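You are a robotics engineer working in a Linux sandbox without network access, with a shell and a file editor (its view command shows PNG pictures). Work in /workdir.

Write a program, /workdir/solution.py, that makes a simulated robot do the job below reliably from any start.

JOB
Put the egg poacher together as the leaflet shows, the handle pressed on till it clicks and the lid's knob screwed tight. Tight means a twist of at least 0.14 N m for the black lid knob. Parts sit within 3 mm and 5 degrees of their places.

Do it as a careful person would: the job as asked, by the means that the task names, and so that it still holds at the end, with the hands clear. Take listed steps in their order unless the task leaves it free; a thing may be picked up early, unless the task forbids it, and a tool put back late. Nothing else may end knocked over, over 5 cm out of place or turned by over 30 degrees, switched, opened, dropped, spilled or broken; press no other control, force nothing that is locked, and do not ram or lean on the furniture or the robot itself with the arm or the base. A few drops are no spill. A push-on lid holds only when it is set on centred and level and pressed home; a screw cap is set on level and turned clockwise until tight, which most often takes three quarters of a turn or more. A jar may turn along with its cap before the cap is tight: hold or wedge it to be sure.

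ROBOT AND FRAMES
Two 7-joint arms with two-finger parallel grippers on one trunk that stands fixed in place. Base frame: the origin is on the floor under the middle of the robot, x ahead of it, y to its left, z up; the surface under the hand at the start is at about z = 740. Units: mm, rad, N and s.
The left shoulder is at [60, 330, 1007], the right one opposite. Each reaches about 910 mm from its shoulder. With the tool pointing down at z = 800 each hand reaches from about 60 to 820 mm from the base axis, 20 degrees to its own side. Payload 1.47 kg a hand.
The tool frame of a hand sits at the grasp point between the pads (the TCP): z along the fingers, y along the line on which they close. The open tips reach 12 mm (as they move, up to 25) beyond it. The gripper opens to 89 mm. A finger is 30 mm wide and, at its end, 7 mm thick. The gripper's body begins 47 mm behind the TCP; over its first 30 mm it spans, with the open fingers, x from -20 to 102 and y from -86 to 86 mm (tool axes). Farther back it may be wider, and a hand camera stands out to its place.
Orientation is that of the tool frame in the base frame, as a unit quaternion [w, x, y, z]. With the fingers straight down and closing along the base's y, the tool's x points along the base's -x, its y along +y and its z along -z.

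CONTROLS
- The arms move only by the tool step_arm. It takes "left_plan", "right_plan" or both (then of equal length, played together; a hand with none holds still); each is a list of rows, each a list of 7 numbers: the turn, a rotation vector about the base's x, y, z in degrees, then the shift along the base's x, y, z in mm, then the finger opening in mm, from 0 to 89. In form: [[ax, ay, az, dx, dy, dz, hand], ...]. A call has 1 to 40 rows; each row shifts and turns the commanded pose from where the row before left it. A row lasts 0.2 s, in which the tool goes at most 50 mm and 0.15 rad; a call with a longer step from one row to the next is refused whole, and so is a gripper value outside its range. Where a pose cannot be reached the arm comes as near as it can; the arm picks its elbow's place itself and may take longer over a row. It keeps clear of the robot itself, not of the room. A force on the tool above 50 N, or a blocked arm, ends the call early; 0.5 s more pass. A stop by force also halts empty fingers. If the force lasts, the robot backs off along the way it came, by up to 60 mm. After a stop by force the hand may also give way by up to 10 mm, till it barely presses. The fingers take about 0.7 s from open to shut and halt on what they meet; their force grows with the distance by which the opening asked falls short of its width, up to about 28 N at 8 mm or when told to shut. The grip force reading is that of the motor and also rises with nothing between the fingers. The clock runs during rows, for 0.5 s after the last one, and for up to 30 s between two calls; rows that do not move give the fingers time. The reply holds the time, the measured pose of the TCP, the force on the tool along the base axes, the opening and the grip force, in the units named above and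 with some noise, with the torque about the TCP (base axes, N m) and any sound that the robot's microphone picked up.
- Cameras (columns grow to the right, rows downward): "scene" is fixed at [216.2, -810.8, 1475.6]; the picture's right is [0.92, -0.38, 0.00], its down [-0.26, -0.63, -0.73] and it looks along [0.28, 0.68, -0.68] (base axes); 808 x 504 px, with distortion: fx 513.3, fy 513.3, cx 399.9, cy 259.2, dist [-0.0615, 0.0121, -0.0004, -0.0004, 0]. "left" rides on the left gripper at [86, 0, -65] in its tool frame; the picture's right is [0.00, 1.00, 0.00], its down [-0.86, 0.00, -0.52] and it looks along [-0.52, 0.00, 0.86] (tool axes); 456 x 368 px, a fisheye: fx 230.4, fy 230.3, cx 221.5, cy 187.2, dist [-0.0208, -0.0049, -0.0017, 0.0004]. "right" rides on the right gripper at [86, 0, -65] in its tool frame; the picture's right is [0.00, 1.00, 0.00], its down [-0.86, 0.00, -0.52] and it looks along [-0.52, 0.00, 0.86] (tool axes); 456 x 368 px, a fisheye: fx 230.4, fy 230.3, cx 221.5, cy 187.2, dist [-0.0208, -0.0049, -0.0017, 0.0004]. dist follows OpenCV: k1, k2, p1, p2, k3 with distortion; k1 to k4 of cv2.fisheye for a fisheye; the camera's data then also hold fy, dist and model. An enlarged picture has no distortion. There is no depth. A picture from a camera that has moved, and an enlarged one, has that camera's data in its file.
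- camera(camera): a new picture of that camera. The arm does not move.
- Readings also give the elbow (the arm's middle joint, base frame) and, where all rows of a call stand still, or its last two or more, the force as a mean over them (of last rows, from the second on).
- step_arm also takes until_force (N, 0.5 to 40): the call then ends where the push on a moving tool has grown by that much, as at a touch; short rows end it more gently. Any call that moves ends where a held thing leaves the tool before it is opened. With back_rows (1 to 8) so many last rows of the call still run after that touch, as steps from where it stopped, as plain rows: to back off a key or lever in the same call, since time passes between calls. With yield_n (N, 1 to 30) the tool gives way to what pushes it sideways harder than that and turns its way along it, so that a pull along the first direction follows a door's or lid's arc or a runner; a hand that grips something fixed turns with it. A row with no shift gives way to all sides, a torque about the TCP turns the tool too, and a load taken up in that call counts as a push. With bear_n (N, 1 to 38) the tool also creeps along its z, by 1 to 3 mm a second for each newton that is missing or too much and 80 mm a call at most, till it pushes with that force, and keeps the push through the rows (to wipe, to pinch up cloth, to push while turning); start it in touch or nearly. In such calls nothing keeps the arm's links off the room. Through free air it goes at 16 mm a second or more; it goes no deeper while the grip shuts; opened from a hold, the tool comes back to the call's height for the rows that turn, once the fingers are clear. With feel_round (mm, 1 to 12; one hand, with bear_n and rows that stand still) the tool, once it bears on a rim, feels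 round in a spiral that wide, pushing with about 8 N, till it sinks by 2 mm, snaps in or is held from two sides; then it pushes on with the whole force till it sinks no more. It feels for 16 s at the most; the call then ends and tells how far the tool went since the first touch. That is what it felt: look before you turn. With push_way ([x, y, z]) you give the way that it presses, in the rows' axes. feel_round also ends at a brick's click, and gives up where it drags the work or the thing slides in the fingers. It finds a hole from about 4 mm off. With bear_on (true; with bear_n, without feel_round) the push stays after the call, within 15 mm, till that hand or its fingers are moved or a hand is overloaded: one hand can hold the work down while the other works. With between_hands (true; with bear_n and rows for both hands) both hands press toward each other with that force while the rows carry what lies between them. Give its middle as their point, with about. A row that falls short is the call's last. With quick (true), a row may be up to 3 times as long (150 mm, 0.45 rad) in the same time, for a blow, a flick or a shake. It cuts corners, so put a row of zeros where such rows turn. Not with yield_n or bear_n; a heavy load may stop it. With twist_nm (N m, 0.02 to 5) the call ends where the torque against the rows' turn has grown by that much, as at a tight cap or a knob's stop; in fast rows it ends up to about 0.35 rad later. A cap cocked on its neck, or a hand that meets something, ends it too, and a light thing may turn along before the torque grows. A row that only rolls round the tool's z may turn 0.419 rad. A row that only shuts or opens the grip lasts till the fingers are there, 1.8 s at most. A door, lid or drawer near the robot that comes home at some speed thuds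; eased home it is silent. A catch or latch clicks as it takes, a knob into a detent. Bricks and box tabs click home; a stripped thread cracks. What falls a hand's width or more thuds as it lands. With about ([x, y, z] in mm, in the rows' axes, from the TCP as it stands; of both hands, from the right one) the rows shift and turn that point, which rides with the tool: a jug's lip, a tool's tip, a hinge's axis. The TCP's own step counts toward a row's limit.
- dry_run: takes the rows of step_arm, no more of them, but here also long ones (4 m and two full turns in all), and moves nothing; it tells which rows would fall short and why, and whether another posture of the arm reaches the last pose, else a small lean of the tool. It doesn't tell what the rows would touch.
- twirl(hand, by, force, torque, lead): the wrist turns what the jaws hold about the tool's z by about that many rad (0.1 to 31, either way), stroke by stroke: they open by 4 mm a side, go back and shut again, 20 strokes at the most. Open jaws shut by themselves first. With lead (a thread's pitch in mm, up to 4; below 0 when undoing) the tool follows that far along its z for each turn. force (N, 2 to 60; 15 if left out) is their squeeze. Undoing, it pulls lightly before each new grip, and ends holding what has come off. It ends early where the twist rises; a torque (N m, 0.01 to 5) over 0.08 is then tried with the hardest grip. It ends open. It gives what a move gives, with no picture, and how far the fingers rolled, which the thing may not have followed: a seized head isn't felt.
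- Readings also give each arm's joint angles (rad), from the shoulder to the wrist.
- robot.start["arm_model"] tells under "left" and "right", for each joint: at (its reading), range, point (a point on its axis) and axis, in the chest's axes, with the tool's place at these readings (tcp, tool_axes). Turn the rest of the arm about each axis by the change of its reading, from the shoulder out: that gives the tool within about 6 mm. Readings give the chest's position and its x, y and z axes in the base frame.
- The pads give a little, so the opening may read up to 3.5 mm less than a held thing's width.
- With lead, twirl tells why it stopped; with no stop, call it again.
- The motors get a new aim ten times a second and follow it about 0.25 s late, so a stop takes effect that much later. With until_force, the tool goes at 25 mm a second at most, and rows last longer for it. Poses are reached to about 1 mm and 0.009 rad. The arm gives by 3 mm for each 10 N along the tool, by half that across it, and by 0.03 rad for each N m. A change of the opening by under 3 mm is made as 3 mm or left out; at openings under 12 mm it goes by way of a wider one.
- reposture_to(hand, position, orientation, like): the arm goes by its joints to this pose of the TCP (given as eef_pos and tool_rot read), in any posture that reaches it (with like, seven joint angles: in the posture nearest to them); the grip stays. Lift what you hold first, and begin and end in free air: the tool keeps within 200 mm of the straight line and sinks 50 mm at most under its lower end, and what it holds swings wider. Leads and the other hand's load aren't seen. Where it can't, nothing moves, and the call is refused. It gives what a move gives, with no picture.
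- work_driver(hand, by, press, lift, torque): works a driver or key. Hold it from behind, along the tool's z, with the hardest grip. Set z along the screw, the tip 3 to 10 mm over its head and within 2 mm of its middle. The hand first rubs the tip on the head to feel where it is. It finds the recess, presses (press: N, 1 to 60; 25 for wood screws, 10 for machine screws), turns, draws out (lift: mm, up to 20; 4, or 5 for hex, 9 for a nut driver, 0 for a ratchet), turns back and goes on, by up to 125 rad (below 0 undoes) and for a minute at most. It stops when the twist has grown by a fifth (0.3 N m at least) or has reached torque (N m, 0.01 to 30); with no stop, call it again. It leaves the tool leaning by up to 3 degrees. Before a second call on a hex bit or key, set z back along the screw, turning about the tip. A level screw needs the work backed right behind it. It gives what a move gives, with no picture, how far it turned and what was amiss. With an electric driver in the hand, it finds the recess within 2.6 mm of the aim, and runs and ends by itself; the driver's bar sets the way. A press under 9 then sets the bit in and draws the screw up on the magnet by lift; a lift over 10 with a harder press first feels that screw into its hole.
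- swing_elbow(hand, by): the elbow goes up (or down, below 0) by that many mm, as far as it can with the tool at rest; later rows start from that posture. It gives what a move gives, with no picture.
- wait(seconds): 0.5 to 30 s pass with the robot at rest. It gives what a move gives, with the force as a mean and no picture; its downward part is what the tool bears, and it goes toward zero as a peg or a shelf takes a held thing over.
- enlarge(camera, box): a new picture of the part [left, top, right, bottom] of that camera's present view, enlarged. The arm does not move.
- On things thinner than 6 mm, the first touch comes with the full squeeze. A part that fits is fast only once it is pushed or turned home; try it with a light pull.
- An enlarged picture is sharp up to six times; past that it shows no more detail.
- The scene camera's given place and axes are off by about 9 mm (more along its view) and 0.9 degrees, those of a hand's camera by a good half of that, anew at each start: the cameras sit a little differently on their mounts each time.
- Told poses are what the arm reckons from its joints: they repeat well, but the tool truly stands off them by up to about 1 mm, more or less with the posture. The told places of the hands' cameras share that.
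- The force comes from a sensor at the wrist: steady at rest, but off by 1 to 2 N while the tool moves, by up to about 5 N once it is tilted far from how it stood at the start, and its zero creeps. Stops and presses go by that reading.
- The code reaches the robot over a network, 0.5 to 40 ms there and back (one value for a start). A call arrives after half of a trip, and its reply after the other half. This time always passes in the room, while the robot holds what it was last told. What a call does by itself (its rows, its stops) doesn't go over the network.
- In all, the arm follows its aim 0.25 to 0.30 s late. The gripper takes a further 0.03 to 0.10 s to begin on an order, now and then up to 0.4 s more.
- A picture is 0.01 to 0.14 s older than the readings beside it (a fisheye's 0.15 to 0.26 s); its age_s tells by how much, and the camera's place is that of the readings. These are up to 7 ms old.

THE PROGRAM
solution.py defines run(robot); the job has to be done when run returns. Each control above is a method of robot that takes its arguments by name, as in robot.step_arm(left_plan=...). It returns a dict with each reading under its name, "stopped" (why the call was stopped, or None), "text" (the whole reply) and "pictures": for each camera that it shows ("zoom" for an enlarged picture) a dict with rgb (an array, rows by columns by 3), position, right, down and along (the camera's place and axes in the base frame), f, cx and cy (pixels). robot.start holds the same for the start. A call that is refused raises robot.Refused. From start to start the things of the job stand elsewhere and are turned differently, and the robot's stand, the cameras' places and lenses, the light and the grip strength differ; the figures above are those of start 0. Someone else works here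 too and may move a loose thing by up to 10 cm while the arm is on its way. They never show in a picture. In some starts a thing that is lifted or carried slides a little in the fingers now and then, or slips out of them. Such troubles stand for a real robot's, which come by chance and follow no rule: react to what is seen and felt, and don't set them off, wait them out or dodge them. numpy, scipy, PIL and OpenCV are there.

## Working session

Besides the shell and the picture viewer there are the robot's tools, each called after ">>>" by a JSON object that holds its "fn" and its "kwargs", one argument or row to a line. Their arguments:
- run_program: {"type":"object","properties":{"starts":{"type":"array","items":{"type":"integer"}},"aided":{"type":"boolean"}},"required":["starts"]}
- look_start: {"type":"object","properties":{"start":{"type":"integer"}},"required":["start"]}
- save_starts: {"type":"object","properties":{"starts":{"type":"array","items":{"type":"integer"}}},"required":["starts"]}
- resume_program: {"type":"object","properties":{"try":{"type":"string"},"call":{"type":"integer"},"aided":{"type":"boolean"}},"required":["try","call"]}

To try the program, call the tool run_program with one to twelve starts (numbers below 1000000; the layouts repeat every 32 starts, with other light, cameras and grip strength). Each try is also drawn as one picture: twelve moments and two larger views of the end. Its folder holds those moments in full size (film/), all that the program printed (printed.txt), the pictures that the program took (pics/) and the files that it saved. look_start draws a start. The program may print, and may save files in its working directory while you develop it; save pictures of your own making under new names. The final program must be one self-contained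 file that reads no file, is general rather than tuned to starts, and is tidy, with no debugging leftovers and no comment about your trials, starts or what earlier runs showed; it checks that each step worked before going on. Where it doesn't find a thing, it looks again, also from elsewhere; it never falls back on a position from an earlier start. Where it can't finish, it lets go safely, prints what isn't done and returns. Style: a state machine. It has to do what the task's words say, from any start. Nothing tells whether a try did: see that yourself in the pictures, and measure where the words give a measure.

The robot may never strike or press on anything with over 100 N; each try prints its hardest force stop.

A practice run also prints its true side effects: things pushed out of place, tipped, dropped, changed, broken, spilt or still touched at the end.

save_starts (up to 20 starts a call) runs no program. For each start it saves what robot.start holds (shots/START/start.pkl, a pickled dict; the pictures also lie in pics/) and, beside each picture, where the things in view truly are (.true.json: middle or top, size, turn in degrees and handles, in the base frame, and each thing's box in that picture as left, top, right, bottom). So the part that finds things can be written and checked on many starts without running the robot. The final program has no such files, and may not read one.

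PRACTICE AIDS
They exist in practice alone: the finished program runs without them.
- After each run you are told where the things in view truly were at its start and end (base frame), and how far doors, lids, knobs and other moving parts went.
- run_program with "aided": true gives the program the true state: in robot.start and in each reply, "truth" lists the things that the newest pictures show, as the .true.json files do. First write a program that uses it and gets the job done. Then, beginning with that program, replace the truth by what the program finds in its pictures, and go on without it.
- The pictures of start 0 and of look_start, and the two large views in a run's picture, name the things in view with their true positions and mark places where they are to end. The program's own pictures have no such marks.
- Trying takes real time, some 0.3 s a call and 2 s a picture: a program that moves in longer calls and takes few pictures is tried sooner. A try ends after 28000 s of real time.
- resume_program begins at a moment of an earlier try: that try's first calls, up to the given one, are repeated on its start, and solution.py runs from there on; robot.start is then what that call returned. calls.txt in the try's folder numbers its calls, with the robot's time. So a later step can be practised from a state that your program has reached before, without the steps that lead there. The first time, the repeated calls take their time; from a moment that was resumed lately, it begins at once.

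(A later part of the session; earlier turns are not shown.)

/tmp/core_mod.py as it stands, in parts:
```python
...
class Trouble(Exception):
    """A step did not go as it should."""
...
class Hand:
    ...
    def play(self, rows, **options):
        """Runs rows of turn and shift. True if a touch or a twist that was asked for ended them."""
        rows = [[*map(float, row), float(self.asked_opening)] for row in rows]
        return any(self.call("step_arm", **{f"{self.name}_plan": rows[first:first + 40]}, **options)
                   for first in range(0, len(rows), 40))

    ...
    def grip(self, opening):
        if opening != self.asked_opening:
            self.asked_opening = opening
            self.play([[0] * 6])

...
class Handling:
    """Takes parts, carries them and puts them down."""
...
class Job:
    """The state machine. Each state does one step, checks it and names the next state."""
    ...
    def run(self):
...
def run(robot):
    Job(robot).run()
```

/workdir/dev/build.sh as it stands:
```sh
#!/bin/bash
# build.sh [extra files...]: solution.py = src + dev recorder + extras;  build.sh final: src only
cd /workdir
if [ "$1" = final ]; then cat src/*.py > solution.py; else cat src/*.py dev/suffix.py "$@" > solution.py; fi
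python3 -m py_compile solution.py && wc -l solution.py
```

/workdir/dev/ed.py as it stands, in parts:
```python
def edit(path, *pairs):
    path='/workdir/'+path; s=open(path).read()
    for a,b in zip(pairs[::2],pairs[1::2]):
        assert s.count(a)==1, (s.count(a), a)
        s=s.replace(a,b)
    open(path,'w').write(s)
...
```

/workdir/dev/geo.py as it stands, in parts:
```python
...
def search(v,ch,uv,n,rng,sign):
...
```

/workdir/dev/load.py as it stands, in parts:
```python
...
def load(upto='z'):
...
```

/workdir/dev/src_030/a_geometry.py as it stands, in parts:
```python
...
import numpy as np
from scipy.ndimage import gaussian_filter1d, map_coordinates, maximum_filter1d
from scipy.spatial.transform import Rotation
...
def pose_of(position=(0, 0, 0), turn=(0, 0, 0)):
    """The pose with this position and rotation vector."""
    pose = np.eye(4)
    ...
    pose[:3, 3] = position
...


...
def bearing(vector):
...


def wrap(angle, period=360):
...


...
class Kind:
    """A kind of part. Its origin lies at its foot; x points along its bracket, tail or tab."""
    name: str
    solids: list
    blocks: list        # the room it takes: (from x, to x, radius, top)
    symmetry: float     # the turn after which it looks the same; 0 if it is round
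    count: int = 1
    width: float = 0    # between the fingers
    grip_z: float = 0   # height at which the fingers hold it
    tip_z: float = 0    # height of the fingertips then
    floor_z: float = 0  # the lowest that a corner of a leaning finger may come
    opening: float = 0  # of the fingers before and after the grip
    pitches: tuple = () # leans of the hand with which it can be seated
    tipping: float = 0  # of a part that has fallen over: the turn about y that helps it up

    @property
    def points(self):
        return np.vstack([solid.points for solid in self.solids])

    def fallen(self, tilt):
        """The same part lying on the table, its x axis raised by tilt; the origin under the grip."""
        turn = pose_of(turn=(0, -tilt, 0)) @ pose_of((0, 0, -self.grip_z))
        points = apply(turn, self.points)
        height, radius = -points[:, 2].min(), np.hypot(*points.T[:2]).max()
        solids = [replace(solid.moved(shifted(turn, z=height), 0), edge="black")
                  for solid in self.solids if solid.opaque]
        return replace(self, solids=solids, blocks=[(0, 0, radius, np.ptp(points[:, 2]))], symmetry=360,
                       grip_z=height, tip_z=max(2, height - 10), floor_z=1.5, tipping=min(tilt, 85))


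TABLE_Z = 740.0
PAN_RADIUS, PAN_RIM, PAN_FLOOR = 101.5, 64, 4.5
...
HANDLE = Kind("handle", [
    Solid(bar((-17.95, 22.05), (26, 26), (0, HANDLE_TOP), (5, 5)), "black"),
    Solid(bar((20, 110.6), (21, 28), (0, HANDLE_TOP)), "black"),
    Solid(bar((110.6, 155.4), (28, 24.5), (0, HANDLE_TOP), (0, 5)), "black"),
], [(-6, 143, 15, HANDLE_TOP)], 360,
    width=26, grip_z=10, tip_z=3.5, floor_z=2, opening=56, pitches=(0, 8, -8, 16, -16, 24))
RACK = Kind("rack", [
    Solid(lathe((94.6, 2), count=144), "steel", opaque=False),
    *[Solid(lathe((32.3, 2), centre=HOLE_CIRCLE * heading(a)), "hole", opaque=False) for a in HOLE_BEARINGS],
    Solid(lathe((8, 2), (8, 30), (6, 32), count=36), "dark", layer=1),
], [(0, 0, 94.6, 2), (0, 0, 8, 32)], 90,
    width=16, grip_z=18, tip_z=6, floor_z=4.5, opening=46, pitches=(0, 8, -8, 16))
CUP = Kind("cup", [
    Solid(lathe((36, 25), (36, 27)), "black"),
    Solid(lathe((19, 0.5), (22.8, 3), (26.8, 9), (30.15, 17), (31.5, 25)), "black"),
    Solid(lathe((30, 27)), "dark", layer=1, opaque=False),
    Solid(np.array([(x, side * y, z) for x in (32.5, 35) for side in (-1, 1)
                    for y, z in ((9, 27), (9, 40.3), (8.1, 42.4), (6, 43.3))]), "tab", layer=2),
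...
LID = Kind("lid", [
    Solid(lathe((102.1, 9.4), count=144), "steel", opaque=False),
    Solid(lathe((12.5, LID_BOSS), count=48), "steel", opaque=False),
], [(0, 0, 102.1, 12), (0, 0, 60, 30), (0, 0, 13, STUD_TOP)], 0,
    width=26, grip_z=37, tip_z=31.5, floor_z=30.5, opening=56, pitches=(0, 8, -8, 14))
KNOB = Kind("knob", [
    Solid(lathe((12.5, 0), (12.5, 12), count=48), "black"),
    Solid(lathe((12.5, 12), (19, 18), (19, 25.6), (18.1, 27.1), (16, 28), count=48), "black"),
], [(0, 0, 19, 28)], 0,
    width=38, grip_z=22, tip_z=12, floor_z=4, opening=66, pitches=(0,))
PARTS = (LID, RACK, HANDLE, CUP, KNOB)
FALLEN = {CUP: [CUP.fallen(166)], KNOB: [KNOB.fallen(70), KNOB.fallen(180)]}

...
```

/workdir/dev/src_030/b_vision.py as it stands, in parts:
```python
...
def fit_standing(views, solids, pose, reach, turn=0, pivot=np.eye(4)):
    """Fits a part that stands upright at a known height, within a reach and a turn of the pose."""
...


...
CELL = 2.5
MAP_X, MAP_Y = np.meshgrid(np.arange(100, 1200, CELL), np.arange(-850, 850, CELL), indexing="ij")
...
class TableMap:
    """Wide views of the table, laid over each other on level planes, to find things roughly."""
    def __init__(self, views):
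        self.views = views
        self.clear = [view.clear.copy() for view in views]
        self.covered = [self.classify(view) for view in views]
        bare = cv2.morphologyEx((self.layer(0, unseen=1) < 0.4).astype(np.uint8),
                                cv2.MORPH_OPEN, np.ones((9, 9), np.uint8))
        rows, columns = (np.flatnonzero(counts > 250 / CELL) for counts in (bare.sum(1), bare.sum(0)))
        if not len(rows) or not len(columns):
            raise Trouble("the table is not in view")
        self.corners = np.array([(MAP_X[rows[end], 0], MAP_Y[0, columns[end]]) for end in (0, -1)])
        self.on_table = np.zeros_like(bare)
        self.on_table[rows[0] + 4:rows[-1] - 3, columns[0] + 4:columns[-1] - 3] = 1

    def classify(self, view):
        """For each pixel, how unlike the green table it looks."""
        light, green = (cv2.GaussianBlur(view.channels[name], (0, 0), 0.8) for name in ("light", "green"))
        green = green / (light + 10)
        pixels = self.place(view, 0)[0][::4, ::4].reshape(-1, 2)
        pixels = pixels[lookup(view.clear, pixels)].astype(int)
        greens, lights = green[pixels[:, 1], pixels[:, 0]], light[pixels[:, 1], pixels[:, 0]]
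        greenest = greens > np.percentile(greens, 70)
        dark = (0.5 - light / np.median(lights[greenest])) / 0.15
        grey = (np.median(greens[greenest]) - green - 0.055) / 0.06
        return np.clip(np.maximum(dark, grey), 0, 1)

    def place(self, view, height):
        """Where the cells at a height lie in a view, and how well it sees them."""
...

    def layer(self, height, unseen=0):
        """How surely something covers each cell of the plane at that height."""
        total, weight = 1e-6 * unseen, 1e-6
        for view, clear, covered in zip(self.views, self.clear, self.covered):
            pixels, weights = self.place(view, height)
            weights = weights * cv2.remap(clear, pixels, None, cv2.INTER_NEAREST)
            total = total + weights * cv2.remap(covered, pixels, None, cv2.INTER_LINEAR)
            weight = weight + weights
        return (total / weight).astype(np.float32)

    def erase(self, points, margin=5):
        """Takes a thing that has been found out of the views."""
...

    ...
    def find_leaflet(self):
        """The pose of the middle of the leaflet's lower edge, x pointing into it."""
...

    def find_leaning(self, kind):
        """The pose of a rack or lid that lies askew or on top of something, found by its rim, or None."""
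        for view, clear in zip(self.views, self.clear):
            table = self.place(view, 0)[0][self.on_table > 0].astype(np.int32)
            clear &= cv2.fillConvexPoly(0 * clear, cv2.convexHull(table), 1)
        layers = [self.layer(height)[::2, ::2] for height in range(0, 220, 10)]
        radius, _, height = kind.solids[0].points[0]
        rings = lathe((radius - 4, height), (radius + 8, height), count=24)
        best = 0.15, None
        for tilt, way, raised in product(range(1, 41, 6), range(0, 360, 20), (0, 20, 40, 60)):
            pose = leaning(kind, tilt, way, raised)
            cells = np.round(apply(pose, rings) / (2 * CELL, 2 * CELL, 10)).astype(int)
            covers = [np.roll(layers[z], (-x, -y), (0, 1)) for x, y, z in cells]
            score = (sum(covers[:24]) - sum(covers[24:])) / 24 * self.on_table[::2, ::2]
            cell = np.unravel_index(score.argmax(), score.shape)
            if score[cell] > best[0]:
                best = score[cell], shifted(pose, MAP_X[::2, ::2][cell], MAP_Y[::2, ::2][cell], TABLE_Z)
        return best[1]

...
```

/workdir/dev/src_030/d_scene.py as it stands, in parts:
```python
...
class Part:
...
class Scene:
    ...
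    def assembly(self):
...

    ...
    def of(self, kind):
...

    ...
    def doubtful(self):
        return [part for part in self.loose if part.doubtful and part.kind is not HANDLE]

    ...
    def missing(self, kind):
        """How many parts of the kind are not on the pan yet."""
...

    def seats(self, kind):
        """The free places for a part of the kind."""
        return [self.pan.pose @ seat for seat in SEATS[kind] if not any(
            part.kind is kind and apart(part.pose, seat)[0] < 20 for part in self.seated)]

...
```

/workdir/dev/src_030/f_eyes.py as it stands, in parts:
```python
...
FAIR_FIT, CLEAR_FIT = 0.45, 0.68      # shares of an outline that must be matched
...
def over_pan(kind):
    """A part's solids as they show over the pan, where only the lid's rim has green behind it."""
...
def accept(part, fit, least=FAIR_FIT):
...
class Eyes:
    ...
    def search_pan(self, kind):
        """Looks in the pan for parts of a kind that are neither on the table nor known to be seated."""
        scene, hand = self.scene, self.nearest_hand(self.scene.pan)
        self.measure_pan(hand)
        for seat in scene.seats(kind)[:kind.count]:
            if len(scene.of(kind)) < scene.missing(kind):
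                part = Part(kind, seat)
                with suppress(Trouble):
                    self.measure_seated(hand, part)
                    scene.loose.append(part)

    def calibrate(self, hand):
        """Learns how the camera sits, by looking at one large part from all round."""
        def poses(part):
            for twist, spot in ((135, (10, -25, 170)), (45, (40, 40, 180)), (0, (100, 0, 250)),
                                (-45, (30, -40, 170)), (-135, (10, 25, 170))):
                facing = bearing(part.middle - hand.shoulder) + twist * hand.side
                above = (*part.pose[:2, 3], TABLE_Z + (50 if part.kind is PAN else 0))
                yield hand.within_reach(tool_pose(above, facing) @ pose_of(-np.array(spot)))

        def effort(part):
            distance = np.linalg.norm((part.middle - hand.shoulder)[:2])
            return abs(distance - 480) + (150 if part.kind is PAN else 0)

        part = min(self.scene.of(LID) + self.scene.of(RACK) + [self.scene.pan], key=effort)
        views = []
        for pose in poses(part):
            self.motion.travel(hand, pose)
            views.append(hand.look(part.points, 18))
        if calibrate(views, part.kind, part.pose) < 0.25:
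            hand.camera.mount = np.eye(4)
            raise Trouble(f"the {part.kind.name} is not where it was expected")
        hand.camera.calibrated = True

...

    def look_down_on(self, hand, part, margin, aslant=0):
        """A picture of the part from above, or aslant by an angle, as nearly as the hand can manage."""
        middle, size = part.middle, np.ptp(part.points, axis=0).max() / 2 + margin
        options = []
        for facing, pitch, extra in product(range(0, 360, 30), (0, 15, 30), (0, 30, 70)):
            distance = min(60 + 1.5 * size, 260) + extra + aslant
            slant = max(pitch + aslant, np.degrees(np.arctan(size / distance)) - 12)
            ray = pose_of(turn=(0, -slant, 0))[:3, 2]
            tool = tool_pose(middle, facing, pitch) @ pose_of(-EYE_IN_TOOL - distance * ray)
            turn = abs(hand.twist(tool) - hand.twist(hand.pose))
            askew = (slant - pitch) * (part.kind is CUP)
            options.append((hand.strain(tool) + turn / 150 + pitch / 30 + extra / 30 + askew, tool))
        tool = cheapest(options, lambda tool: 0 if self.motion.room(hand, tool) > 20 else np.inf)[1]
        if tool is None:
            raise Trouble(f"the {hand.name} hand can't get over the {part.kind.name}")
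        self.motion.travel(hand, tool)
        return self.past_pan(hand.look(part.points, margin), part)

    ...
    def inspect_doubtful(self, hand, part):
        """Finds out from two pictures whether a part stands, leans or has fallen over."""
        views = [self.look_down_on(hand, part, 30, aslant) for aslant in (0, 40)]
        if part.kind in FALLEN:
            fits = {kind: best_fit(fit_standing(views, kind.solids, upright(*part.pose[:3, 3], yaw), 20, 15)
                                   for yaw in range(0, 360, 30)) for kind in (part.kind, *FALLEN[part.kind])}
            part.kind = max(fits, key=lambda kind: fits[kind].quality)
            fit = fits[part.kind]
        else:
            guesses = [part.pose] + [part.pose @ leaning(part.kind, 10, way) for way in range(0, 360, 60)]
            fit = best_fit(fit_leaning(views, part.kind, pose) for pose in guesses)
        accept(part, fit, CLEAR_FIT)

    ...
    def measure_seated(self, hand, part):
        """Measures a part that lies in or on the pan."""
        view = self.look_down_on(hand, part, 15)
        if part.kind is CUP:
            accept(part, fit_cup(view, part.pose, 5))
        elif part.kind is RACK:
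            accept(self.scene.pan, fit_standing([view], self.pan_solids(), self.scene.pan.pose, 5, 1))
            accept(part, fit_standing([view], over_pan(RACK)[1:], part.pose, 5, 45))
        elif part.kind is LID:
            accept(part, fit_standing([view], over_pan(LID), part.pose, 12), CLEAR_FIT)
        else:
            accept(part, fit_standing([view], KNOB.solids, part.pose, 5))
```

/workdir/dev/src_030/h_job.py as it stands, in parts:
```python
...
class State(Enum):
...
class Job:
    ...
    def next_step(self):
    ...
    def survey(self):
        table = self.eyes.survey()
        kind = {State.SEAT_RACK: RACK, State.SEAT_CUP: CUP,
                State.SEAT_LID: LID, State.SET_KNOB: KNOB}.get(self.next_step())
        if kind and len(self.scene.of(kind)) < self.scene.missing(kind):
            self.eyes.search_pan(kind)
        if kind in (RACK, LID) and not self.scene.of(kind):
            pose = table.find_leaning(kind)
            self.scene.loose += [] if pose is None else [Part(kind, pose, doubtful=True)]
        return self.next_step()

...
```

View /tmp/m.png

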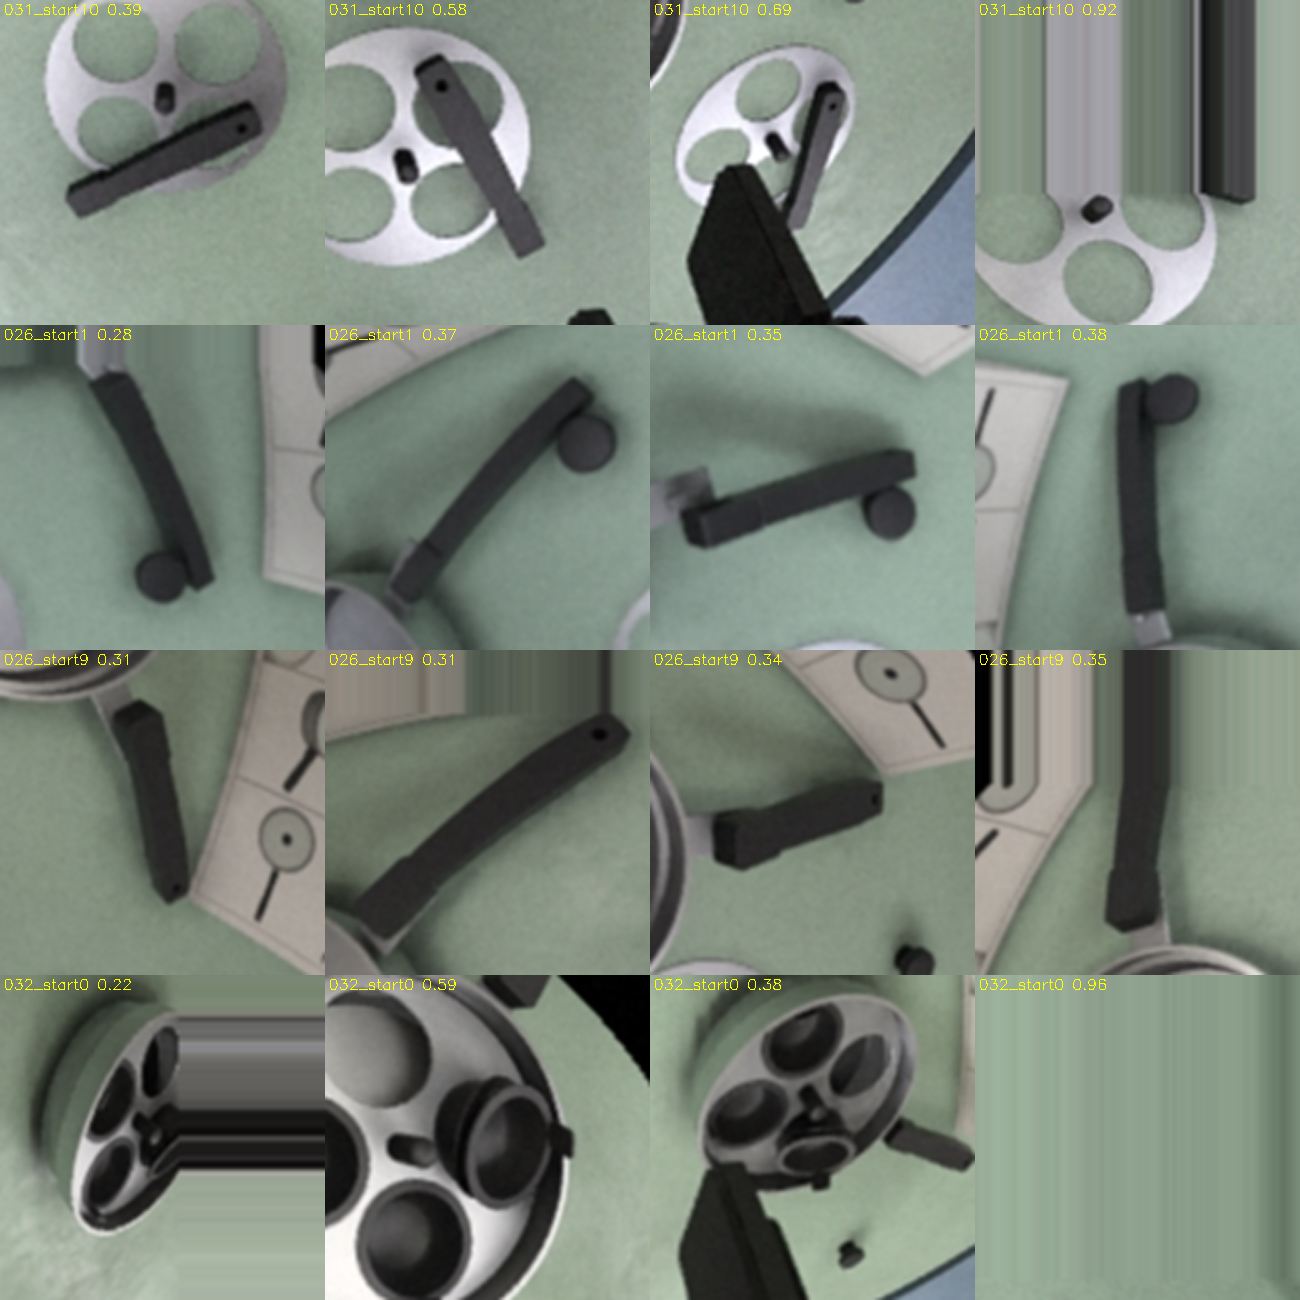

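```bash
cd /workdir/dev && cat > tmp_e.py <<'EOF'
from ed import *
edit('src/a_geometry.py',
 'from scipy.ndimage import gaussian_filter1d, map_coordinates, maximum_filter1d',
 'from scipy.ndimage import center_of_mass, gaussian_filter1d, label, map_coordinates, maximum_filter1d')
edit('src/b_vision.py',
'''        self.covered = [self.classify(view) for view in views]
''','''        self.covered, self.black = zip(*map(self.classify, views))
''',
'''        """For each pixel, how unlike the green table it looks."""''',
'''        """For each pixel, how unlike the green table it looks, and how black."""''',
'''        dark = (0.5 - light / np.median(lights[greenest])) / 0.15
        grey = (np.median(greens[greenest]) - green - 0.055) / 0.06
        return np.clip(np.maximum(dark, grey), 0, 1)
''','''        light = light / np.median(lights[greenest])
        grey = (np.median(greens[greenest]) - green - 0.055) / 0.06
        covered = np.clip(np.maximum((0.5 - light) / 0.15, grey), 0, 1)
        return covered, covered * np.clip((0.75 - light) / 0.15, 0, 1)
''',
'''    def layer(self, height, unseen=0):
        """How surely something covers each cell of the plane at that height."""
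        total, weight = 1e-6 * unseen, 1e-6
        for view, clear, covered in zip(self.views, self.clear, self.covered):
''','''    def layer(self, height, unseen=0, black=False):
        """How surely something, or something black, covers each cell of the plane at that height."""
        total, weight = 1e-6 * unseen, 1e-6
        for view, clear, covered in zip(self.views, self.clear, self.black if black else self.covered):
''',
'''    def find_leaning(self, kind):
        """The pose of a rack or lid that lies askew or on top of something, found by its rim, or None."""
        for view, clear in zip(self.views, self.clear):
            table = self.place(view, 0)[0][self.on_table > 0].astype(np.int32)
            clear &= cv2.fillConvexPoly(0 * clear, cv2.convexHull(table), 1)
''','''    def erase_surroundings(self):
        for view, clear in zip(self.views, self.clear):
            table = self.place(view, 0)[0][self.on_table > 0].astype(np.int32)
            clear &= cv2.fillConvexPoly(0 * clear, cv2.convexHull(table), 1)

    def find_lumps(self):
        """The middles of the two largest black things that are not found yet."""
        self.erase_surroundings()
        step = 5
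        labels = label([self.layer(height, black=True) * self.on_table > 0.8 for height in range(0, 110, step)])[0]
        volumes = np.bincount(labels.ravel()) * step * CELL ** 2
        largest = [index for index in np.argsort(-volumes)[1:3] if volumes[index] > 12000]
        return [(MAP_X[0, 0] + CELL * x, MAP_Y[0, 0] + CELL * y, TABLE_Z + step * z)
                for z, x, y in center_of_mass(labels > 0, labels, largest)]

    def find_leaning(self, kind):
        """The pose of a rack or lid that lies askew or on top of something, found by its rim, or None."""
        self.erase_surroundings()
''',
'range(0, 360, 20), (0, 20, 40, 60)):','range(0, 360, 20), (0, 20, 40, PAN_RIM)):')
edit('src/f_eyes.py',
'''    def calibrate(self, hand):''','''    def search_astray(self, kind, table):
        """Guesses where a part is that lies on or against something."""
        scene = self.scene
        if kind in BLACK:
            table = TableMap(self.wide_views)
            table.find_leaflet()
            for part in scene.assembly() + scene.loose:
                if part.kind in BLACK:
                    table.erase(part.points)
            poses = [pose_of(middle - kind.middle) for middle in table.find_lumps()]
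        else:
            poses = [table.find_leaning(kind)]
        scene.loose += [Part(kind, pose, doubtful=True) for pose in poses if pose is not None]

    def calibrate(self, hand):''',
'''    def look_down_on(self, hand, part, margin, aslant=0):
        """A picture of the part from above, or aslant by an angle, as nearly as the hand can manage."""
        middle, size = part.middle, np.ptp(part.points, axis=0).max() / 2 + margin
''','''    def look_down_on(self, hand, part, margin, side=None):
        """A picture of the part from above, or aslant from a side, as nearly as the hand can manage."""
        middle, size = part.middle, np.ptp(part.points, axis=0).max() / 2 + margin
        aslant = 0 if side is None else 35
''',
'''            askew = (slant - pitch) * (part.kind is CUP)
''','''            askew = (slant - pitch) * (part.kind is CUP) if side is None else abs(wrap(facing - side)) / 15
''',
'''        """Finds out from two pictures whether a part stands, leans or has fallen over."""
        views = [self.look_down_on(hand, part, 30, aslant) for aslant in (0, 40)]
        if part.kind in FALLEN:
''','''        """Finds out from all sides whether a part stands, leans or has fallen over."""
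        front = bearing(part.middle - hand.shoulder)
        views = [self.look_down_on(hand, part, 35, side) for side in (front - 120, front, None, front + 120)]
        if part.kind is HANDLE:
            fit = fit_standing(views, part.kind.solids, part.pose, 5)
        elif part.kind in FALLEN:
''')
edit('src/a_geometry.py',
'''    def fallen(self, tilt):''','''    @property
    def middle(self):
        return self.points.min(0) / 2 + self.points.max(0) / 2

    def fallen(self, tilt):''',
'''FALLEN = {''','''BLACK = (HANDLE, CUP, KNOB)
FALLEN = {''')
edit('src/d_scene.py','if part.doubtful and part.kind is not HANDLE]','if part.doubtful]')
edit('src/h_job.py',
'''        kind = {State.SEAT_RACK: RACK, State.SEAT_CUP: CUP,
                State.SEAT_LID: LID, State.SET_KNOB: KNOB}.get(self.next_step())
        if kind and len(self.scene.of(kind)) < self.scene.missing(kind):
            self.eyes.search_pan(kind)
        if kind in (RACK, LID) and not self.scene.of(kind):
            pose = table.find_leaning(kind)
            self.scene.loose += [] if pose is None else [Part(kind, pose, doubtful=True)]
''','''        kind = {State.HOOK_HANDLE: HANDLE, State.SEAT_RACK: RACK, State.SEAT_CUP: CUP,
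                State.SEAT_LID: LID, State.SET_KNOB: KNOB}.get(self.next_step())
        if kind and self.scene.lost(kind):
            self.eyes.search_pan(kind)
        if kind and self.scene.lost(kind):
            self.eyes.search_astray(kind, table)
''')
edit('src/d_scene.py','''    def seats(self, kind):''','''    def lost(self, kind):
        return len(self.of(kind)) < self.missing(kind)

    def seats(self, kind):''')
edit('src/f_eyes.py','if len(scene.of(kind)) < scene.missing(kind):','if scene.lost(kind):',
'''        elif part.kind is LID:
            accept(part, fit_standing([view], over_pan(LID), part.pose, 12), CLEAR_FIT)
        else:
            accept(part, fit_standing([view], KNOB.solids, part.pose, 5))
''','''        elif part.kind is LID:
            accept(part, fit_standing([view], over_pan(LID), part.pose, 12), CLEAR_FIT)
        else:
            accept(part, fit_standing([view], part.kind.solids, part.pose, 5), CLEAR_FIT)
''')
EOF
python3 tmp_e.py; cat ed.py; cat x_late.py; cat x_drop.py
```

```text
def edit(path, *pairs):
    path='/workdir/'+path; s=open(path).read()
    for a,b in zip(pairs[::2],pairs[1::2]):
        assert s.count(a)==1, (s.count(a), a)
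        s=s.replace(a,b)
    open(path,'w').write(s)
def between(path, start, end, new):
    path='/workdir/'+path; s=open(path).read()
    assert s.count(start)==1, (s.count(start), start)
    i=s.index(start); j=s.index(end,i+1) if end else len(s)
    open(path,'w').write(s[:i]+new+s[j:])

# development only: lets parts fall just above their seats, to practise the recovery
_SALT = 1; _RNG = None; _DROPS = None; _SETS = [{'handle': 1}, {'rack': 1, 'cup': 2, 'lid': 1, 'knob': 1}]
def _maybe(hand, goal):
    global _RNG, _DROPS
    if _RNG is None:
        _RNG = np.random.default_rng(int(REC.start['pictures']['scene']['rgb'].sum()) + _SALT); _DROPS = dict(_SETS[_MODE])
    kind = hand.load.kind
    if _DROPS.get(kind.name) and goal[2, 3] > TABLE_Z + 10:
        _DROPS[kind.name] -= 1
        h = _RNG.uniform(15, 35)
        hand.move(shifted(goal @ inverse(hand.held), z=h)); hand.grip(min(89, kind.width + 14)); hand.play([[0] * 6] * 3)
        raise Trouble(f'TEST DROP {kind.name} from {h:.0f}')
_ll, _so = Handling.lower_load, Handling.slip_over
def _a(self, hand, goal): _maybe(hand, goal); return _ll(self, hand, goal)
def _b(self, hand, goal, *a): _maybe(hand, goal); return _so(self, hand, goal, *a)
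Handling.lower_load, Handling.slip_over = _a, _b

# development only: lets parts fall on the way, to practise the recovery
_DROPS = {'rack': 0, 'cup': 2, 'lid': 1, 'knob': 2}; _SALT = 2; _RNG = None
_carry = Handling.carry
def _c(self, hand, goal, height):
    global _RNG
    if _RNG is None: _RNG = np.random.default_rng(int(REC.start['pictures']['scene']['rgb'].sum()) + _SALT)
    kind = hand.load.kind
    if _DROPS.get(kind.name) and _sys._getframe(1).f_code.co_name != 'set_down':
        _DROPS[kind.name] -= 1
        for other in self.motion.hands:
            if other is not hand: self.motion.park(other)
        if kind.name in ('cup', 'knob'):
            for _ in range(300):
                spot = hand.join([_RNG.uniform(430, 700), _RNG.uniform(150, 420) * hand.side, TABLE_Z + _RNG.uniform(110, 150), 0, 0, 0, _RNG.uniform(-120, 120)])
                tipped = spot @ pose_of(turn=(0, _RNG.uniform(45, 85), 0))
                trial = Part(kind, upright(*spot[:2, 3], TABLE_Z))
                if hand.strain(spot) < 1 and hand.strain(tipped) < 2 and self.motion.room(hand, tipped) > 40 and self.scene.from_walls(apply(tipped, [(0, 0, -400)]))[0] > 60 and trial.gap(self.scene.others(hand.load) + self.scene.assembly()) > 40: break
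            self.motion.travel(hand, spot); hand.move(tipped)
            REC.step_arm(**{hand.name + '_plan': [[0, 0, 0, 0, 0, 0, 89.]]}); hand.asked_opening = 89
            hand.follow([hand.pose @ pose_of((0, 0, -30))]); hand.move(shifted(spot, z=20))
        else:
            end = hand.within_reach(shifted(goal, z=max(height, 80 - goal[2, 3] + TABLE_Z)) @ inverse(hand.held))
            start = shifted(hand.pose, z=max(0, end[2, 3] - hand.pose[2, 3]))
            way = end[:3, 3] - start[:3, 3]; far = np.linalg.norm(way)
            hand.move(start)
            k = int(_RNG.uniform(0.2, 0.8) * far / 30); row = [0, 0, 0, *map(float, way / far * 30)]
            REC.step_arm(**{hand.name + '_plan': [row + [float(hand.asked_opening)]] * k + [row + [89.]] * 2}); hand.asked_opening = 89; hand.play([[0] * 6])
        raise Trouble(f'TEST DROP {kind.name} {_DROPS[kind.name]}')
    return _carry(self, hand, goal, height)
Handling.carry = _c
```

```bash
cd /workdir && grep -h "measure_seated knob" runs/*/notes.txt | head -5; cat > dev/x_stop.py <<'EOF'

# development only: ends after a given state
_todo = Job.still_to_do
Job.still_to_do = lambda self: [t for t in _todo(self) if t[0].value <= State[_LAST].value]
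EOF
cat > /tmp/mode.py <<'EOF'
_SALT = 5; _LEFT = {'handle': 3}; _LAST = 'HOOK_HANDLE'; _MODE = 0
EOF
cat > dev/x_hlate.py <<'EOF'

# development only: lets the handle fall near the lug
_hl = Handling.carry; _HL = [None, 1]
def _c2(self, hand, goal, height):
    if _HL[0] is None: _HL[0] = np.random.default_rng(int(REC.start['pictures']['scene']['rgb'].sum()) + _SALT + 77)
    _hl(self, hand, goal, height)
    if hand.load.kind is HANDLE and _HL[1] and goal[2, 3] > TABLE_Z + 10 and _HL[0].uniform() < 0.5:
        _HL[1] -= 1
        hand.grip(40); hand.play([[0] * 6] * 3)
        raise Trouble('TEST late handle')
Handling.carry = _c2
EOF
echo "MOST_REPEATS = 1" > /tmp/rep.py
dev/build.sh /tmp/mode.py dev/x_hdrop.py dev/x_hlate.py dev/x_stop.py /tmp/rep.py
```

```text
2139 solution.py
```

>>> {"fn": "run_program", "kwargs": {
  "starts": [0,1,3,4,6,8,9,10,11,13],
  "aided": true
}}

```text
start 0: the program ran to its end; ended at 468 s after 279 calls; force stops 0; side effects: none; picture: runs/034_start0/film.png
truly, at the start (base frame, mm): steel poaching pan middle [614.0, -53.0, 772.0], turned -51.0 degrees; cup rack middle [564.0, -221.0, 756.0], turned -50.0 degrees; black poaching cup middle [714.0, 110.0, 761.0], turned -56.0 degrees; black poaching cup middle [718.0, 261.0, 761.0], turned 68.0 degrees; black poaching cup middle [643.0, 393.0, 761.0], turned 9.0 degrees; black poaching cup middle [462.0, 410.0, 761.0], turned -142.0 degrees; glass poacher lid middle [510.0, 212.0, 766.0], turned -93.0 degrees; black lid knob middle [640.0, -413.0, 754.0], turned 78.0 degrees; clip-on pan handle middle [517.0, -510.0, 749.0], turned 148.0 degrees
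truly, at the end (base frame, mm): steel poaching pan middle [614.0, -52.0, 772.0], turned -51.0 degrees; cup rack middle [564.0, -221.0, 756.0], turned -50.0 degrees; black poaching cup middle [714.0, 110.0, 761.0], turned -56.0 degrees; black poaching cup middle [718.0, 261.0, 761.0], turned 68.0 degrees; black poaching cup middle [643.0, 393.0, 761.0], turned 9.0 degrees; black poaching cup middle [462.0, 410.0, 761.0], turned -142.0 degrees; glass poacher lid middle [510.0, 212.0, 766.0], turned -93.0 degrees; black lid knob middle [641.0, -413.0, 754.0], turned 79.0 degrees; clip-on pan handle middle [725.0, -188.0, 800.0], turned -51.0 degrees
[72] HOOK_HANDLE: TEST handle 2
[114] HOOK_HANDLE: TEST handle 1
[158] HOOK_HANDLE: TEST handle 0
[203] HOOK_HANDLE: TEST late handle
[279] The egg poacher is put together.
[279] end; cpu 30

start 1: the program ran to its end; ended at 464 s after 270 calls; force stops 0; side effects: none; picture: runs/034_start1/film.png
truly, at the start (base frame, mm): steel poaching pan middle [596.0, -47.0, 772.0], turned -48.0 degrees; cup rack middle [533.0, -331.0, 756.0], turned 7.0 degrees; black poaching cup middle [714.0, 49.0, 761.0], turned -51.0 degrees; black poaching cup middle [738.0, 339.0, 761.0], turned 71.0 degrees; black poaching cup middle [641.0, 493.0, 761.0], turned -64.0 degrees; black poaching cup middle [474.0, 473.0, 761.0], turned 11.0 degrees; glass poacher lid middle [519.0, 232.0, 766.0], turned -104.0 degrees; black lid knob middle [720.0, -258.0, 754.0], turned -152.0 degrees; clip-on pan handle middle [645.0, -497.0, 749.0], turned -170.0 degrees
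truly, at the end (base frame, mm): steel poaching pan middle [596.0, -47.0, 772.0], turned -48.0 degrees; cup rack middle [533.0, -331.0, 756.0], turned 7.0 degrees; black poaching cup middle [714.0, 49.0, 761.0], turned -51.0 degrees; black poaching cup middle [738.0, 339.0, 761.0], turned 71.0 degrees; black poaching cup middle [641.0, 493.0, 761.0], turned -64.0 degrees; black poaching cup middle [474.0, 473.0, 761.0], turned 11.0 degrees; glass poacher lid middle [519.0, 232.0, 766.0], turned -104.0 degrees; black lid knob middle [430.0, -60.0, 754.0], turned -121.0 degrees; clip-on pan handle middle [712.0, -178.0, 800.0], turned -48.0 degrees
[91] HOOK_HANDLE: TEST handle 2
[133] HOOK_HANDLE: TEST handle 1
[172] HOOK_HANDLE: the fingers did not get hold of the handle
[213] HOOK_HANDLE: TEST handle 0
[270] The egg poacher is put together.
[270] end; cpu 29

start 3: the program ran to its end; ended at 493 s after 296 calls; force stops 0; side effects: none; picture: runs/034_start3/film.png
truly, at the start (base frame, mm): steel poaching pan middle [580.0, -62.0, 772.0], turned -50.0 degrees; cup rack middle [448.0, -264.0, 756.0], turned -100.0 degrees; black poaching cup middle [653.0, 136.0, 761.0], turned -16.0 degrees; black poaching cup middle [635.0, 299.0, 761.0], turned -118.0 degrees; black poaching cup middle [698.0, 419.0, 761.0], turned -49.0 degrees; black poaching cup middle [512.0, 476.0, 761.0], turned -112.0 degrees; glass poacher lid middle [446.0, 274.0, 766.0], turned -4.0 degrees; black lid knob middle [745.0, -267.0, 754.0], turned 35.0 degrees; clip-on pan handle middle [524.0, -469.0, 749.0], turned -159.0 degrees
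truly, at the end (base frame, mm): steel poaching pan middle [579.0, -62.0, 772.0], turned -50.0 degrees; cup rack middle [448.0, -264.0, 756.0], turned -100.0 degrees; black poaching cup middle [653.0, 136.0, 761.0], turned -16.0 degrees; black poaching cup middle [635.0, 299.0, 761.0], turned -118.0 degrees; black poaching cup middle [698.0, 419.0, 761.0], turned -49.0 degrees; black poaching cup middle [512.0, 476.0, 761.0], turned -112.0 degrees; glass poacher lid middle [446.0, 274.0, 766.0], turned -4.0 degrees; black lid knob middle [400.0, -30.0, 754.0], turned 65.0 degrees; clip-on pan handle middle [692.0, -195.0, 800.0], turned -49.0 degrees
[96] HOOK_HANDLE: TEST handle 2
[138] HOOK_HANDLE: TEST handle 1
[180] HOOK_HANDLE: TEST handle 0
[223] HOOK_HANDLE: TEST late handle
[296] The egg poacher is put together.
[296] end; cpu 32

start 4: the program ran to its end; ended at 245 s after 145 calls; force stops 0; side effects: none; picture: runs/034_start4/film.png
truly, at the start (base frame, mm): steel poaching pan middle [596.0, -47.0, 772.0], turned -48.0 degrees; cup rack middle [669.0, -316.0, 756.0], turned -96.0 degrees; black poaching cup middle [737.0, -10.0, 761.0], turned -9.0 degrees; black poaching cup middle [680.0, 217.0, 761.0], turned 12.0 degrees; black poaching cup middle [637.0, 495.0, 761.0], turned 55.0 degrees; black poaching cup middle [518.0, 408.0, 761.0], turned -3.0 degrees; glass poacher lid middle [483.0, 233.0, 766.0], turned -98.0 degrees; black lid knob middle [792.0, -149.0, 754.0], turned 65.0 degrees; clip-on pan handle middle [433.0, -504.0, 749.0], turned 154.0 degrees
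truly, at the end (base frame, mm): steel poaching pan middle [596.0, -47.0, 772.0], turned -48.0 degrees; cup rack middle [669.0, -316.0, 756.0], turned -96.0 degrees; black poaching cup middle [737.0, -10.0, 761.0], turned -9.0 degrees; black poaching cup middle [680.0, 217.0, 761.0], turned 12.0 degrees; black poaching cup middle [637.0, 495.0, 761.0], turned 55.0 degrees; black poaching cup middle [518.0, 408.0, 761.0], turned -3.0 degrees; glass poacher lid middle [483.0, 233.0, 766.0], turned -98.0 degrees; black lid knob middle [792.0, -149.0, 754.0], turned 65.0 degrees; clip-on pan handle middle [481.0, -424.0, 754.0], turned -162.0 degrees
[74] HOOK_HANDLE: TEST handle 2
[103] HOOK_HANDLE: the handle is not where it was expected
[114] STAND_UP: the handle is not where it was expected
[143] HOOK_HANDLE: the handle is not where it was expected
[145] Not done: the handle is not on its lug
[145] end; cpu 20

start 6: the program ran to its end; ended at 469 s after 289 calls; force stops 0; side effects: none; picture: runs/034_start6/film.png
truly, at the start (base frame, mm): steel poaching pan middle [596.0, -47.0, 772.0], turned -48.0 degrees; cup rack middle [437.0, -198.0, 756.0], turned -57.0 degrees; black poaching cup middle [700.0, 179.0, 761.0], turned -85.0 degrees; black poaching cup middle [672.0, 295.0, 761.0], turned 112.0 degrees; black poaching cup middle [801.0, 394.0, 761.0], turned -15.0 degrees; black poaching cup middle [623.0, 407.0, 761.0], turned 36.0 degrees; glass poacher lid middle [494.0, 221.0, 766.0], turned -97.0 degrees; black lid knob middle [700.0, -253.0, 754.0], turned 48.0 degrees; clip-on pan handle middle [450.0, -418.0, 749.0], turned 179.0 degrees
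truly, at the end (base frame, mm): steel poaching pan middle [595.0, -47.0, 772.0], turned -48.0 degrees; cup rack middle [437.0, -198.0, 756.0], turned -57.0 degrees; black poaching cup middle [700.0, 179.0, 761.0], turned -85.0 degrees; black poaching cup middle [672.0, 295.0, 761.0], turned 112.0 degrees; black poaching cup middle [801.0, 394.0, 761.0], turned -15.0 degrees; black poaching cup middle [623.0, 407.0, 761.0], turned 36.0 degrees; glass poacher lid middle [494.0, 221.0, 766.0], turned -97.0 degrees; black lid knob middle [691.0, -363.0, 756.0], turned -126.0 degrees; clip-on pan handle middle [712.0, -177.0, 800.0], turned -48.0 degrees
[75] HOOK_HANDLE: TEST handle 2
[117] HOOK_HANDLE: TEST handle 1
[160] HOOK_HANDLE: TEST handle 0
[203] HOOK_HANDLE: TEST late handle
[289] The egg poacher is put together.
[289] end; cpu 30

start 8: the program ran to its end; ended at 228 s after 129 calls; force stops 0; side effects: none; picture: runs/034_start8/film.png
truly, at the start (base frame, mm): steel poaching pan middle [594.0, -59.0, 772.0], turned -48.0 degrees; cup rack middle [574.0, -243.0, 756.0], turned -42.0 degrees; black poaching cup middle [728.0, 132.0, 761.0], turned -31.0 degrees; black poaching cup middle [703.0, 297.0, 761.0], turned -16.0 degrees; black poaching cup middle [818.0, 366.0, 761.0], turned -176.0 degrees; black poaching cup middle [466.0, 389.0, 761.0], turned 142.0 degrees; glass poacher lid middle [536.0, 215.0, 766.0], turned -88.0 degrees; black lid knob middle [852.0, -270.0, 754.0], turned -53.0 degrees; clip-on pan handle middle [574.0, -430.0, 749.0], turned -13.0 degrees
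truly, at the end (base frame, mm): steel poaching pan middle [594.0, -59.0, 772.0], turned -48.0 degrees; cup rack middle [574.0, -243.0, 756.0], turned -42.0 degrees; black poaching cup middle [728.0, 132.0, 761.0], turned -31.0 degrees; black poaching cup middle [703.0, 297.0, 761.0], turned -16.0 degrees; black poaching cup middle [818.0, 366.0, 761.0], turned -176.0 degrees; black poaching cup middle [466.0, 389.0, 761.0], turned 142.0 degrees; glass poacher lid middle [536.0, 215.0, 766.0], turned -88.0 degrees; black lid knob middle [852.0, -270.0, 754.0], turned -53.0 degrees; clip-on pan handle middle [639.0, -308.0, 755.0], turned -24.0 degrees
[73] HOOK_HANDLE: TEST handle 2
[113] STAND_UP: the handle is not where it was expected
[127] STAND_UP: the handle is not where it was expected
[129] Not done: the handle is not on its lug
[129] end; cpu 22

start 9: the program ran to its end; ended at 246 s after 144 calls; force stops 0; side effects: none; picture: runs/034_start9/film.png
truly, at the start (base frame, mm): steel poaching pan middle [661.0, -107.0, 772.0], turned -51.0 degrees; cup rack middle [562.0, -305.0, 756.0], turned -87.0 degrees; black poaching cup middle [765.0, 84.0, 761.0], turned -55.0 degrees; black poaching cup middle [854.0, 218.0, 761.0], turned 95.0 degrees; black poaching cup middle [737.0, 413.0, 761.0], turned -49.0 degrees; black poaching cup middle [539.0, 389.0, 761.0], turned 41.0 degrees; glass poacher lid middle [598.0, 181.0, 766.0], turned -81.0 degrees; black lid knob middle [739.0, -441.0, 754.0], turned 81.0 degrees; clip-on pan handle middle [561.0, -514.0, 749.0], turned -13.0 degrees
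truly, at the end (base frame, mm): steel poaching pan middle [661.0, -107.0, 772.0], turned -51.0 degrees; cup rack middle [561.0, -305.0, 756.0], turned -87.0 degrees; black poaching cup middle [765.0, 84.0, 761.0], turned -55.0 degrees; black poaching cup middle [854.0, 218.0, 761.0], turned 95.0 degrees; black poaching cup middle [737.0, 413.0, 761.0], turned -49.0 degrees; black poaching cup middle [539.0, 389.0, 761.0], turned 41.0 degrees; glass poacher lid middle [598.0, 181.0, 766.0], turned -81.0 degrees; black lid knob middle [746.0, -441.0, 754.0], turned 80.0 degrees; clip-on pan handle middle [641.0, -401.0, 751.0], turned -19.0 degrees
[75] HOOK_HANDLE: TEST handle 2
[103] HOOK_HANDLE: the handle is not where it was expected
[114] STAND_UP: the handle is not where it was expected
[142] HOOK_HANDLE: the handle is not where it was expected
[144] Not done: the handle is not on its lug
[144] end; cpu 20

start 10: the program ran to its end; ended at 301 s after 169 calls; force stops 0; side effects: none; picture: runs/034_start10/film.png
truly, at the start (base frame, mm): steel poaching pan middle [553.0, -156.0, 772.0], turned -157.0 degrees; cup rack middle [527.0, -425.0, 756.0], turned -2.0 degrees; black poaching cup middle [782.0, -128.0, 761.0], turned -98.0 degrees; black poaching cup middle [781.0, 174.0, 761.0], turned 157.0 degrees; black poaching cup middle [746.0, 363.0, 761.0], turned 31.0 degrees; black poaching cup middle [450.0, 367.0, 761.0], turned -5.0 degrees; glass poacher lid middle [559.0, 139.0, 766.0], turned -63.0 degrees; black lid knob middle [689.0, -384.0, 754.0], turned 48.0 degrees; clip-on pan handle middle [544.0, -620.0, 749.0], turned -10.0 degrees
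truly, at the end (base frame, mm): steel poaching pan middle [553.0, -156.0, 772.0], turned -157.0 degrees; cup rack middle [527.0, -425.0, 756.0], turned -2.0 degrees; black poaching cup middle [782.0, -128.0, 761.0], turned -98.0 degrees; black poaching cup middle [781.0, 174.0, 761.0], turned 157.0 degrees; black poaching cup middle [746.0, 363.0, 761.0], turned 31.0 degrees; black poaching cup middle [450.0, 367.0, 761.0], turned -5.0 degrees; glass poacher lid middle [559.0, 139.0, 766.0], turned -63.0 degrees; black lid knob middle [689.0, -384.0, 754.0], turned 48.0 degrees; clip-on pan handle middle [523.0, -505.0, 752.0], turned 32.0 degrees
[74] HOOK_HANDLE: TEST handle 2
[114] HOOK_HANDLE: TEST handle 1
[154] STAND_UP: the handle is not where it was expected
[167] STAND_UP: the handle is not where it was expected
[169] Not done: the handle is not on its lug
[169] end; cpu 27

start 11: the program ran to its end; ended at 525 s after 297 calls; force stops 0; side effects: none; picture: runs/034_start11/film.png
truly, at the start (base frame, mm): steel poaching pan middle [642.0, 41.0, 772.0], turned -46.0 degrees; cup rack middle [501.0, -171.0, 756.0], turned -89.0 degrees; black poaching cup middle [765.0, 217.0, 761.0], turned -15.0 degrees; black poaching cup middle [756.0, 396.0, 761.0], turned -84.0 degrees; black poaching cup middle [723.0, 542.0, 761.0], turned 150.0 degrees; black poaching cup middle [497.0, 561.0, 761.0], turned -145.0 degrees; glass poacher lid middle [585.0, 322.0, 766.0], turned -98.0 degrees; black lid knob middle [690.0, -230.0, 754.0], turned -11.0 degrees; clip-on pan handle middle [774.0, -421.0, 749.0], turned -46.0 degrees
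truly, at the end (base frame, mm): steel poaching pan middle [642.0, 41.0, 772.0], turned -46.0 degrees; cup rack middle [501.0, -171.0, 756.0], turned -89.0 degrees; black poaching cup middle [765.0, 217.0, 761.0], turned -15.0 degrees; black poaching cup middle [756.0, 396.0, 761.0], turned -84.0 degrees; black poaching cup middle [723.0, 542.0, 761.0], turned 150.0 degrees; black poaching cup middle [497.0, 561.0, 761.0], turned -145.0 degrees; glass poacher lid middle [585.0, 322.0, 766.0], turned -98.0 degrees; black lid knob middle [690.0, -230.0, 754.0], turned -11.0 degrees; clip-on pan handle middle [797.0, -31.0, 754.0], turned -43.0 degrees
[73] HOOK_HANDLE: TEST handle 2
[114] HOOK_HANDLE: TEST handle 1
[155] HOOK_HANDLE: TEST handle 0
[223] HOOK_HANDLE: TEST late handle
[265] STAND_UP: the handle is not where it was expected
[266] STAND_UP: the right hand can't get over the handle
[294] HOOK_HANDLE: the handle is not where it was expected
[295] STAND_UP: the right hand can't get over the handle
[297] Not done: the handle is not on its lug
[297] end; cpu 41

start 13: the program ran to its end; ended at 312 s after 175 calls; force stops 0; side effects: none; picture: runs/034_start13/film.png
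truly, at the start (base frame, mm): steel poaching pan middle [655.0, -1.0, 772.0], turned -51.0 degrees; cup rack middle [527.0, -182.0, 756.0], turned -82.0 degrees; black poaching cup middle [763.0, 219.0, 761.0], turned 168.0 degrees; black poaching cup middle [757.0, 338.0, 761.0], turned -2.0 degrees; black poaching cup middle [692.0, 512.0, 761.0], turned -40.0 degrees; black poaching cup middle [588.0, 558.0, 761.0], turned 91.0 degrees; glass poacher lid middle [578.0, 283.0, 766.0], turned -77.0 degrees; black lid knob middle [657.0, -462.0, 754.0], turned -177.0 degrees; clip-on pan handle middle [841.0, -278.0, 749.0], turned -146.0 degrees
truly, at the end (base frame, mm): steel poaching pan middle [655.0, -1.0, 772.0], turned -51.0 degrees; cup rack middle [527.0, -183.0, 756.0], turned -82.0 degrees; black poaching cup middle [763.0, 219.0, 761.0], turned 168.0 degrees; black poaching cup middle [757.0, 338.0, 761.0], turned -2.0 degrees; black poaching cup middle [692.0, 512.0, 761.0], turned -40.0 degrees; black poaching cup middle [588.0, 558.0, 761.0], turned 91.0 degrees; glass poacher lid middle [578.0, 283.0, 766.0], turned -77.0 degrees; black lid knob middle [657.0, -462.0, 754.0], turned -177.0 degrees; clip-on pan handle middle [576.0, -103.0, 793.0], turned -111.0 degrees
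[70] HOOK_HANDLE: TEST handle 2
[109] HOOK_HANDLE: TEST handle 1
[157] STAND_UP: the handle is not where it was expected
[173] STAND_UP: the handle is not where it was expected
[175] Not done: the handle is not on its lug
[175] end; cpu 27
```

```bash
cd /workdir/dev && for s in 4 8 9 10 11 13; do echo "-- $s"; grep -E "inspect_doubtful|tilted" ../runs/034_start$s/notes.txt | tail -4 | cut -c1-200; done; python3 - <<'EOF'
import subprocess,re
specs=[]
for s in (4,8,9,10,11,13):
    ids=[re.search(r'fit#(\d+)',l).group(1) for l in open(f'/workdir/runs/034_start{s}/notes.txt') if 'inspect_doubtful' in l]
    if ids: specs.append(f'034_start{s}:{ids[0]}')
subprocess.run(['python3','fits.py',*specs,'-r','-c','4','-s','0.8'])
EOF
```

```text
-- 4
[56] tilted []
[101] tilted [('clip-on pan handle', [481.0, -424.0, 754.0], 90)]
[114]   fit#5 inspect_doubtful handle q 0.18 n 1013 moved [-1.2 -1.7  0. ] [0. 0. 0.] err [-1.5 -3.  -5. ] yaw -178.0 tilt 90/0
[141] tilted [('clip-on pan handle', [481.0, -424.0, 754.0], 90)]
-- 8
[55] tilted []
[99] tilted [('clip-on pan handle', [639.0, -308.0, 755.0], 91)]
[113]   fit#6 inspect_doubtful handle q 0.01 n 1016 moved [-1.5 -1.4  0. ] [0. 0. 0.] err [-127.4  277.4   48.4] yaw 24.0 tilt 91/0
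[127]   fit#7 inspect_doubtful handle q 0.07 n 999 moved [-3.9  0.8  0. ] [0. 0. 0.] err [-6.3  3.1  8.1] yaw 24.0 tilt 91/0
-- 9
[57] tilted []
[101] tilted []
[114]   fit#5 inspect_doubtful handle q 0.34 n 1016 moved [1.2 1.1 0. ] [0. 0. 0.] err [ 45.  -17.1  -2. ] yaw 179.0 tilt 2/0
[140] tilted []
-- 10
[101] tilted [('clip-on pan handle', [531.0, -529.0, 751.0], 8)]
[140] tilted [('clip-on pan handle', [531.0, -529.0, 751.0], 8), ('clip-on pan handle', [530.0, -529.0, 813.0], 7)]
[154]   fit#9 inspect_doubtful handle q 0.04 n 1018 moved [1.4 2.5 0. ] [0. 0. 0.] err [-11.3  14.1  24.4] yaw -32.0
[167]   fit#10 inspect_doubtful handle q 0.01 n 1020 moved [3.4 1.3 0. ] [0. 0. 0.] err [ -9.4 360.9  34.8] yaw -32.0
-- 11
[184] tilted [('clip-on pan handle', [601.0, -100.0, 751.0], 178)]
[249] tilted [('clip-on pan handle', [430.0, 25.0, 749.0], 180), ('clip-on pan handle', [430.0, 25.0, 811.0], 180), ('clip-on pan handle', [727.0, -120.0, 834.0], 180), ('clip-on pan handle', [797.0, 
[265]   fit#21 inspect_doubtful handle q 0.01 n 983 moved [-1.7 -0.9  0. ] [0. 0. 0.] err [-241.8   83.5   43.6] yaw 43.0 tilt 90/0
[292] tilted [('clip-on pan handle', [797.0, -31.0, 754.0], 90)]
-- 13
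[96] tilted []
[137] tilted [('clip-on pan handle', [576.0, -103.0, 793.0], 31)]
[157]   fit#8 inspect_doubtful handle q 0.06 n 1013 moved [ 3.1 -4.2  0. ] [0. 0. 0.] err [ 4.9 32.7 -5.5] yaw 111.0 tilt 31/0
[173]   fit#9 inspect_doubtful handle q 0.00 n 1014 moved [0.1 0.6 0. ] [0. 0. 0.] err [-13.7 121.1  22.8] yaw 111.0 tilt 31/0
```

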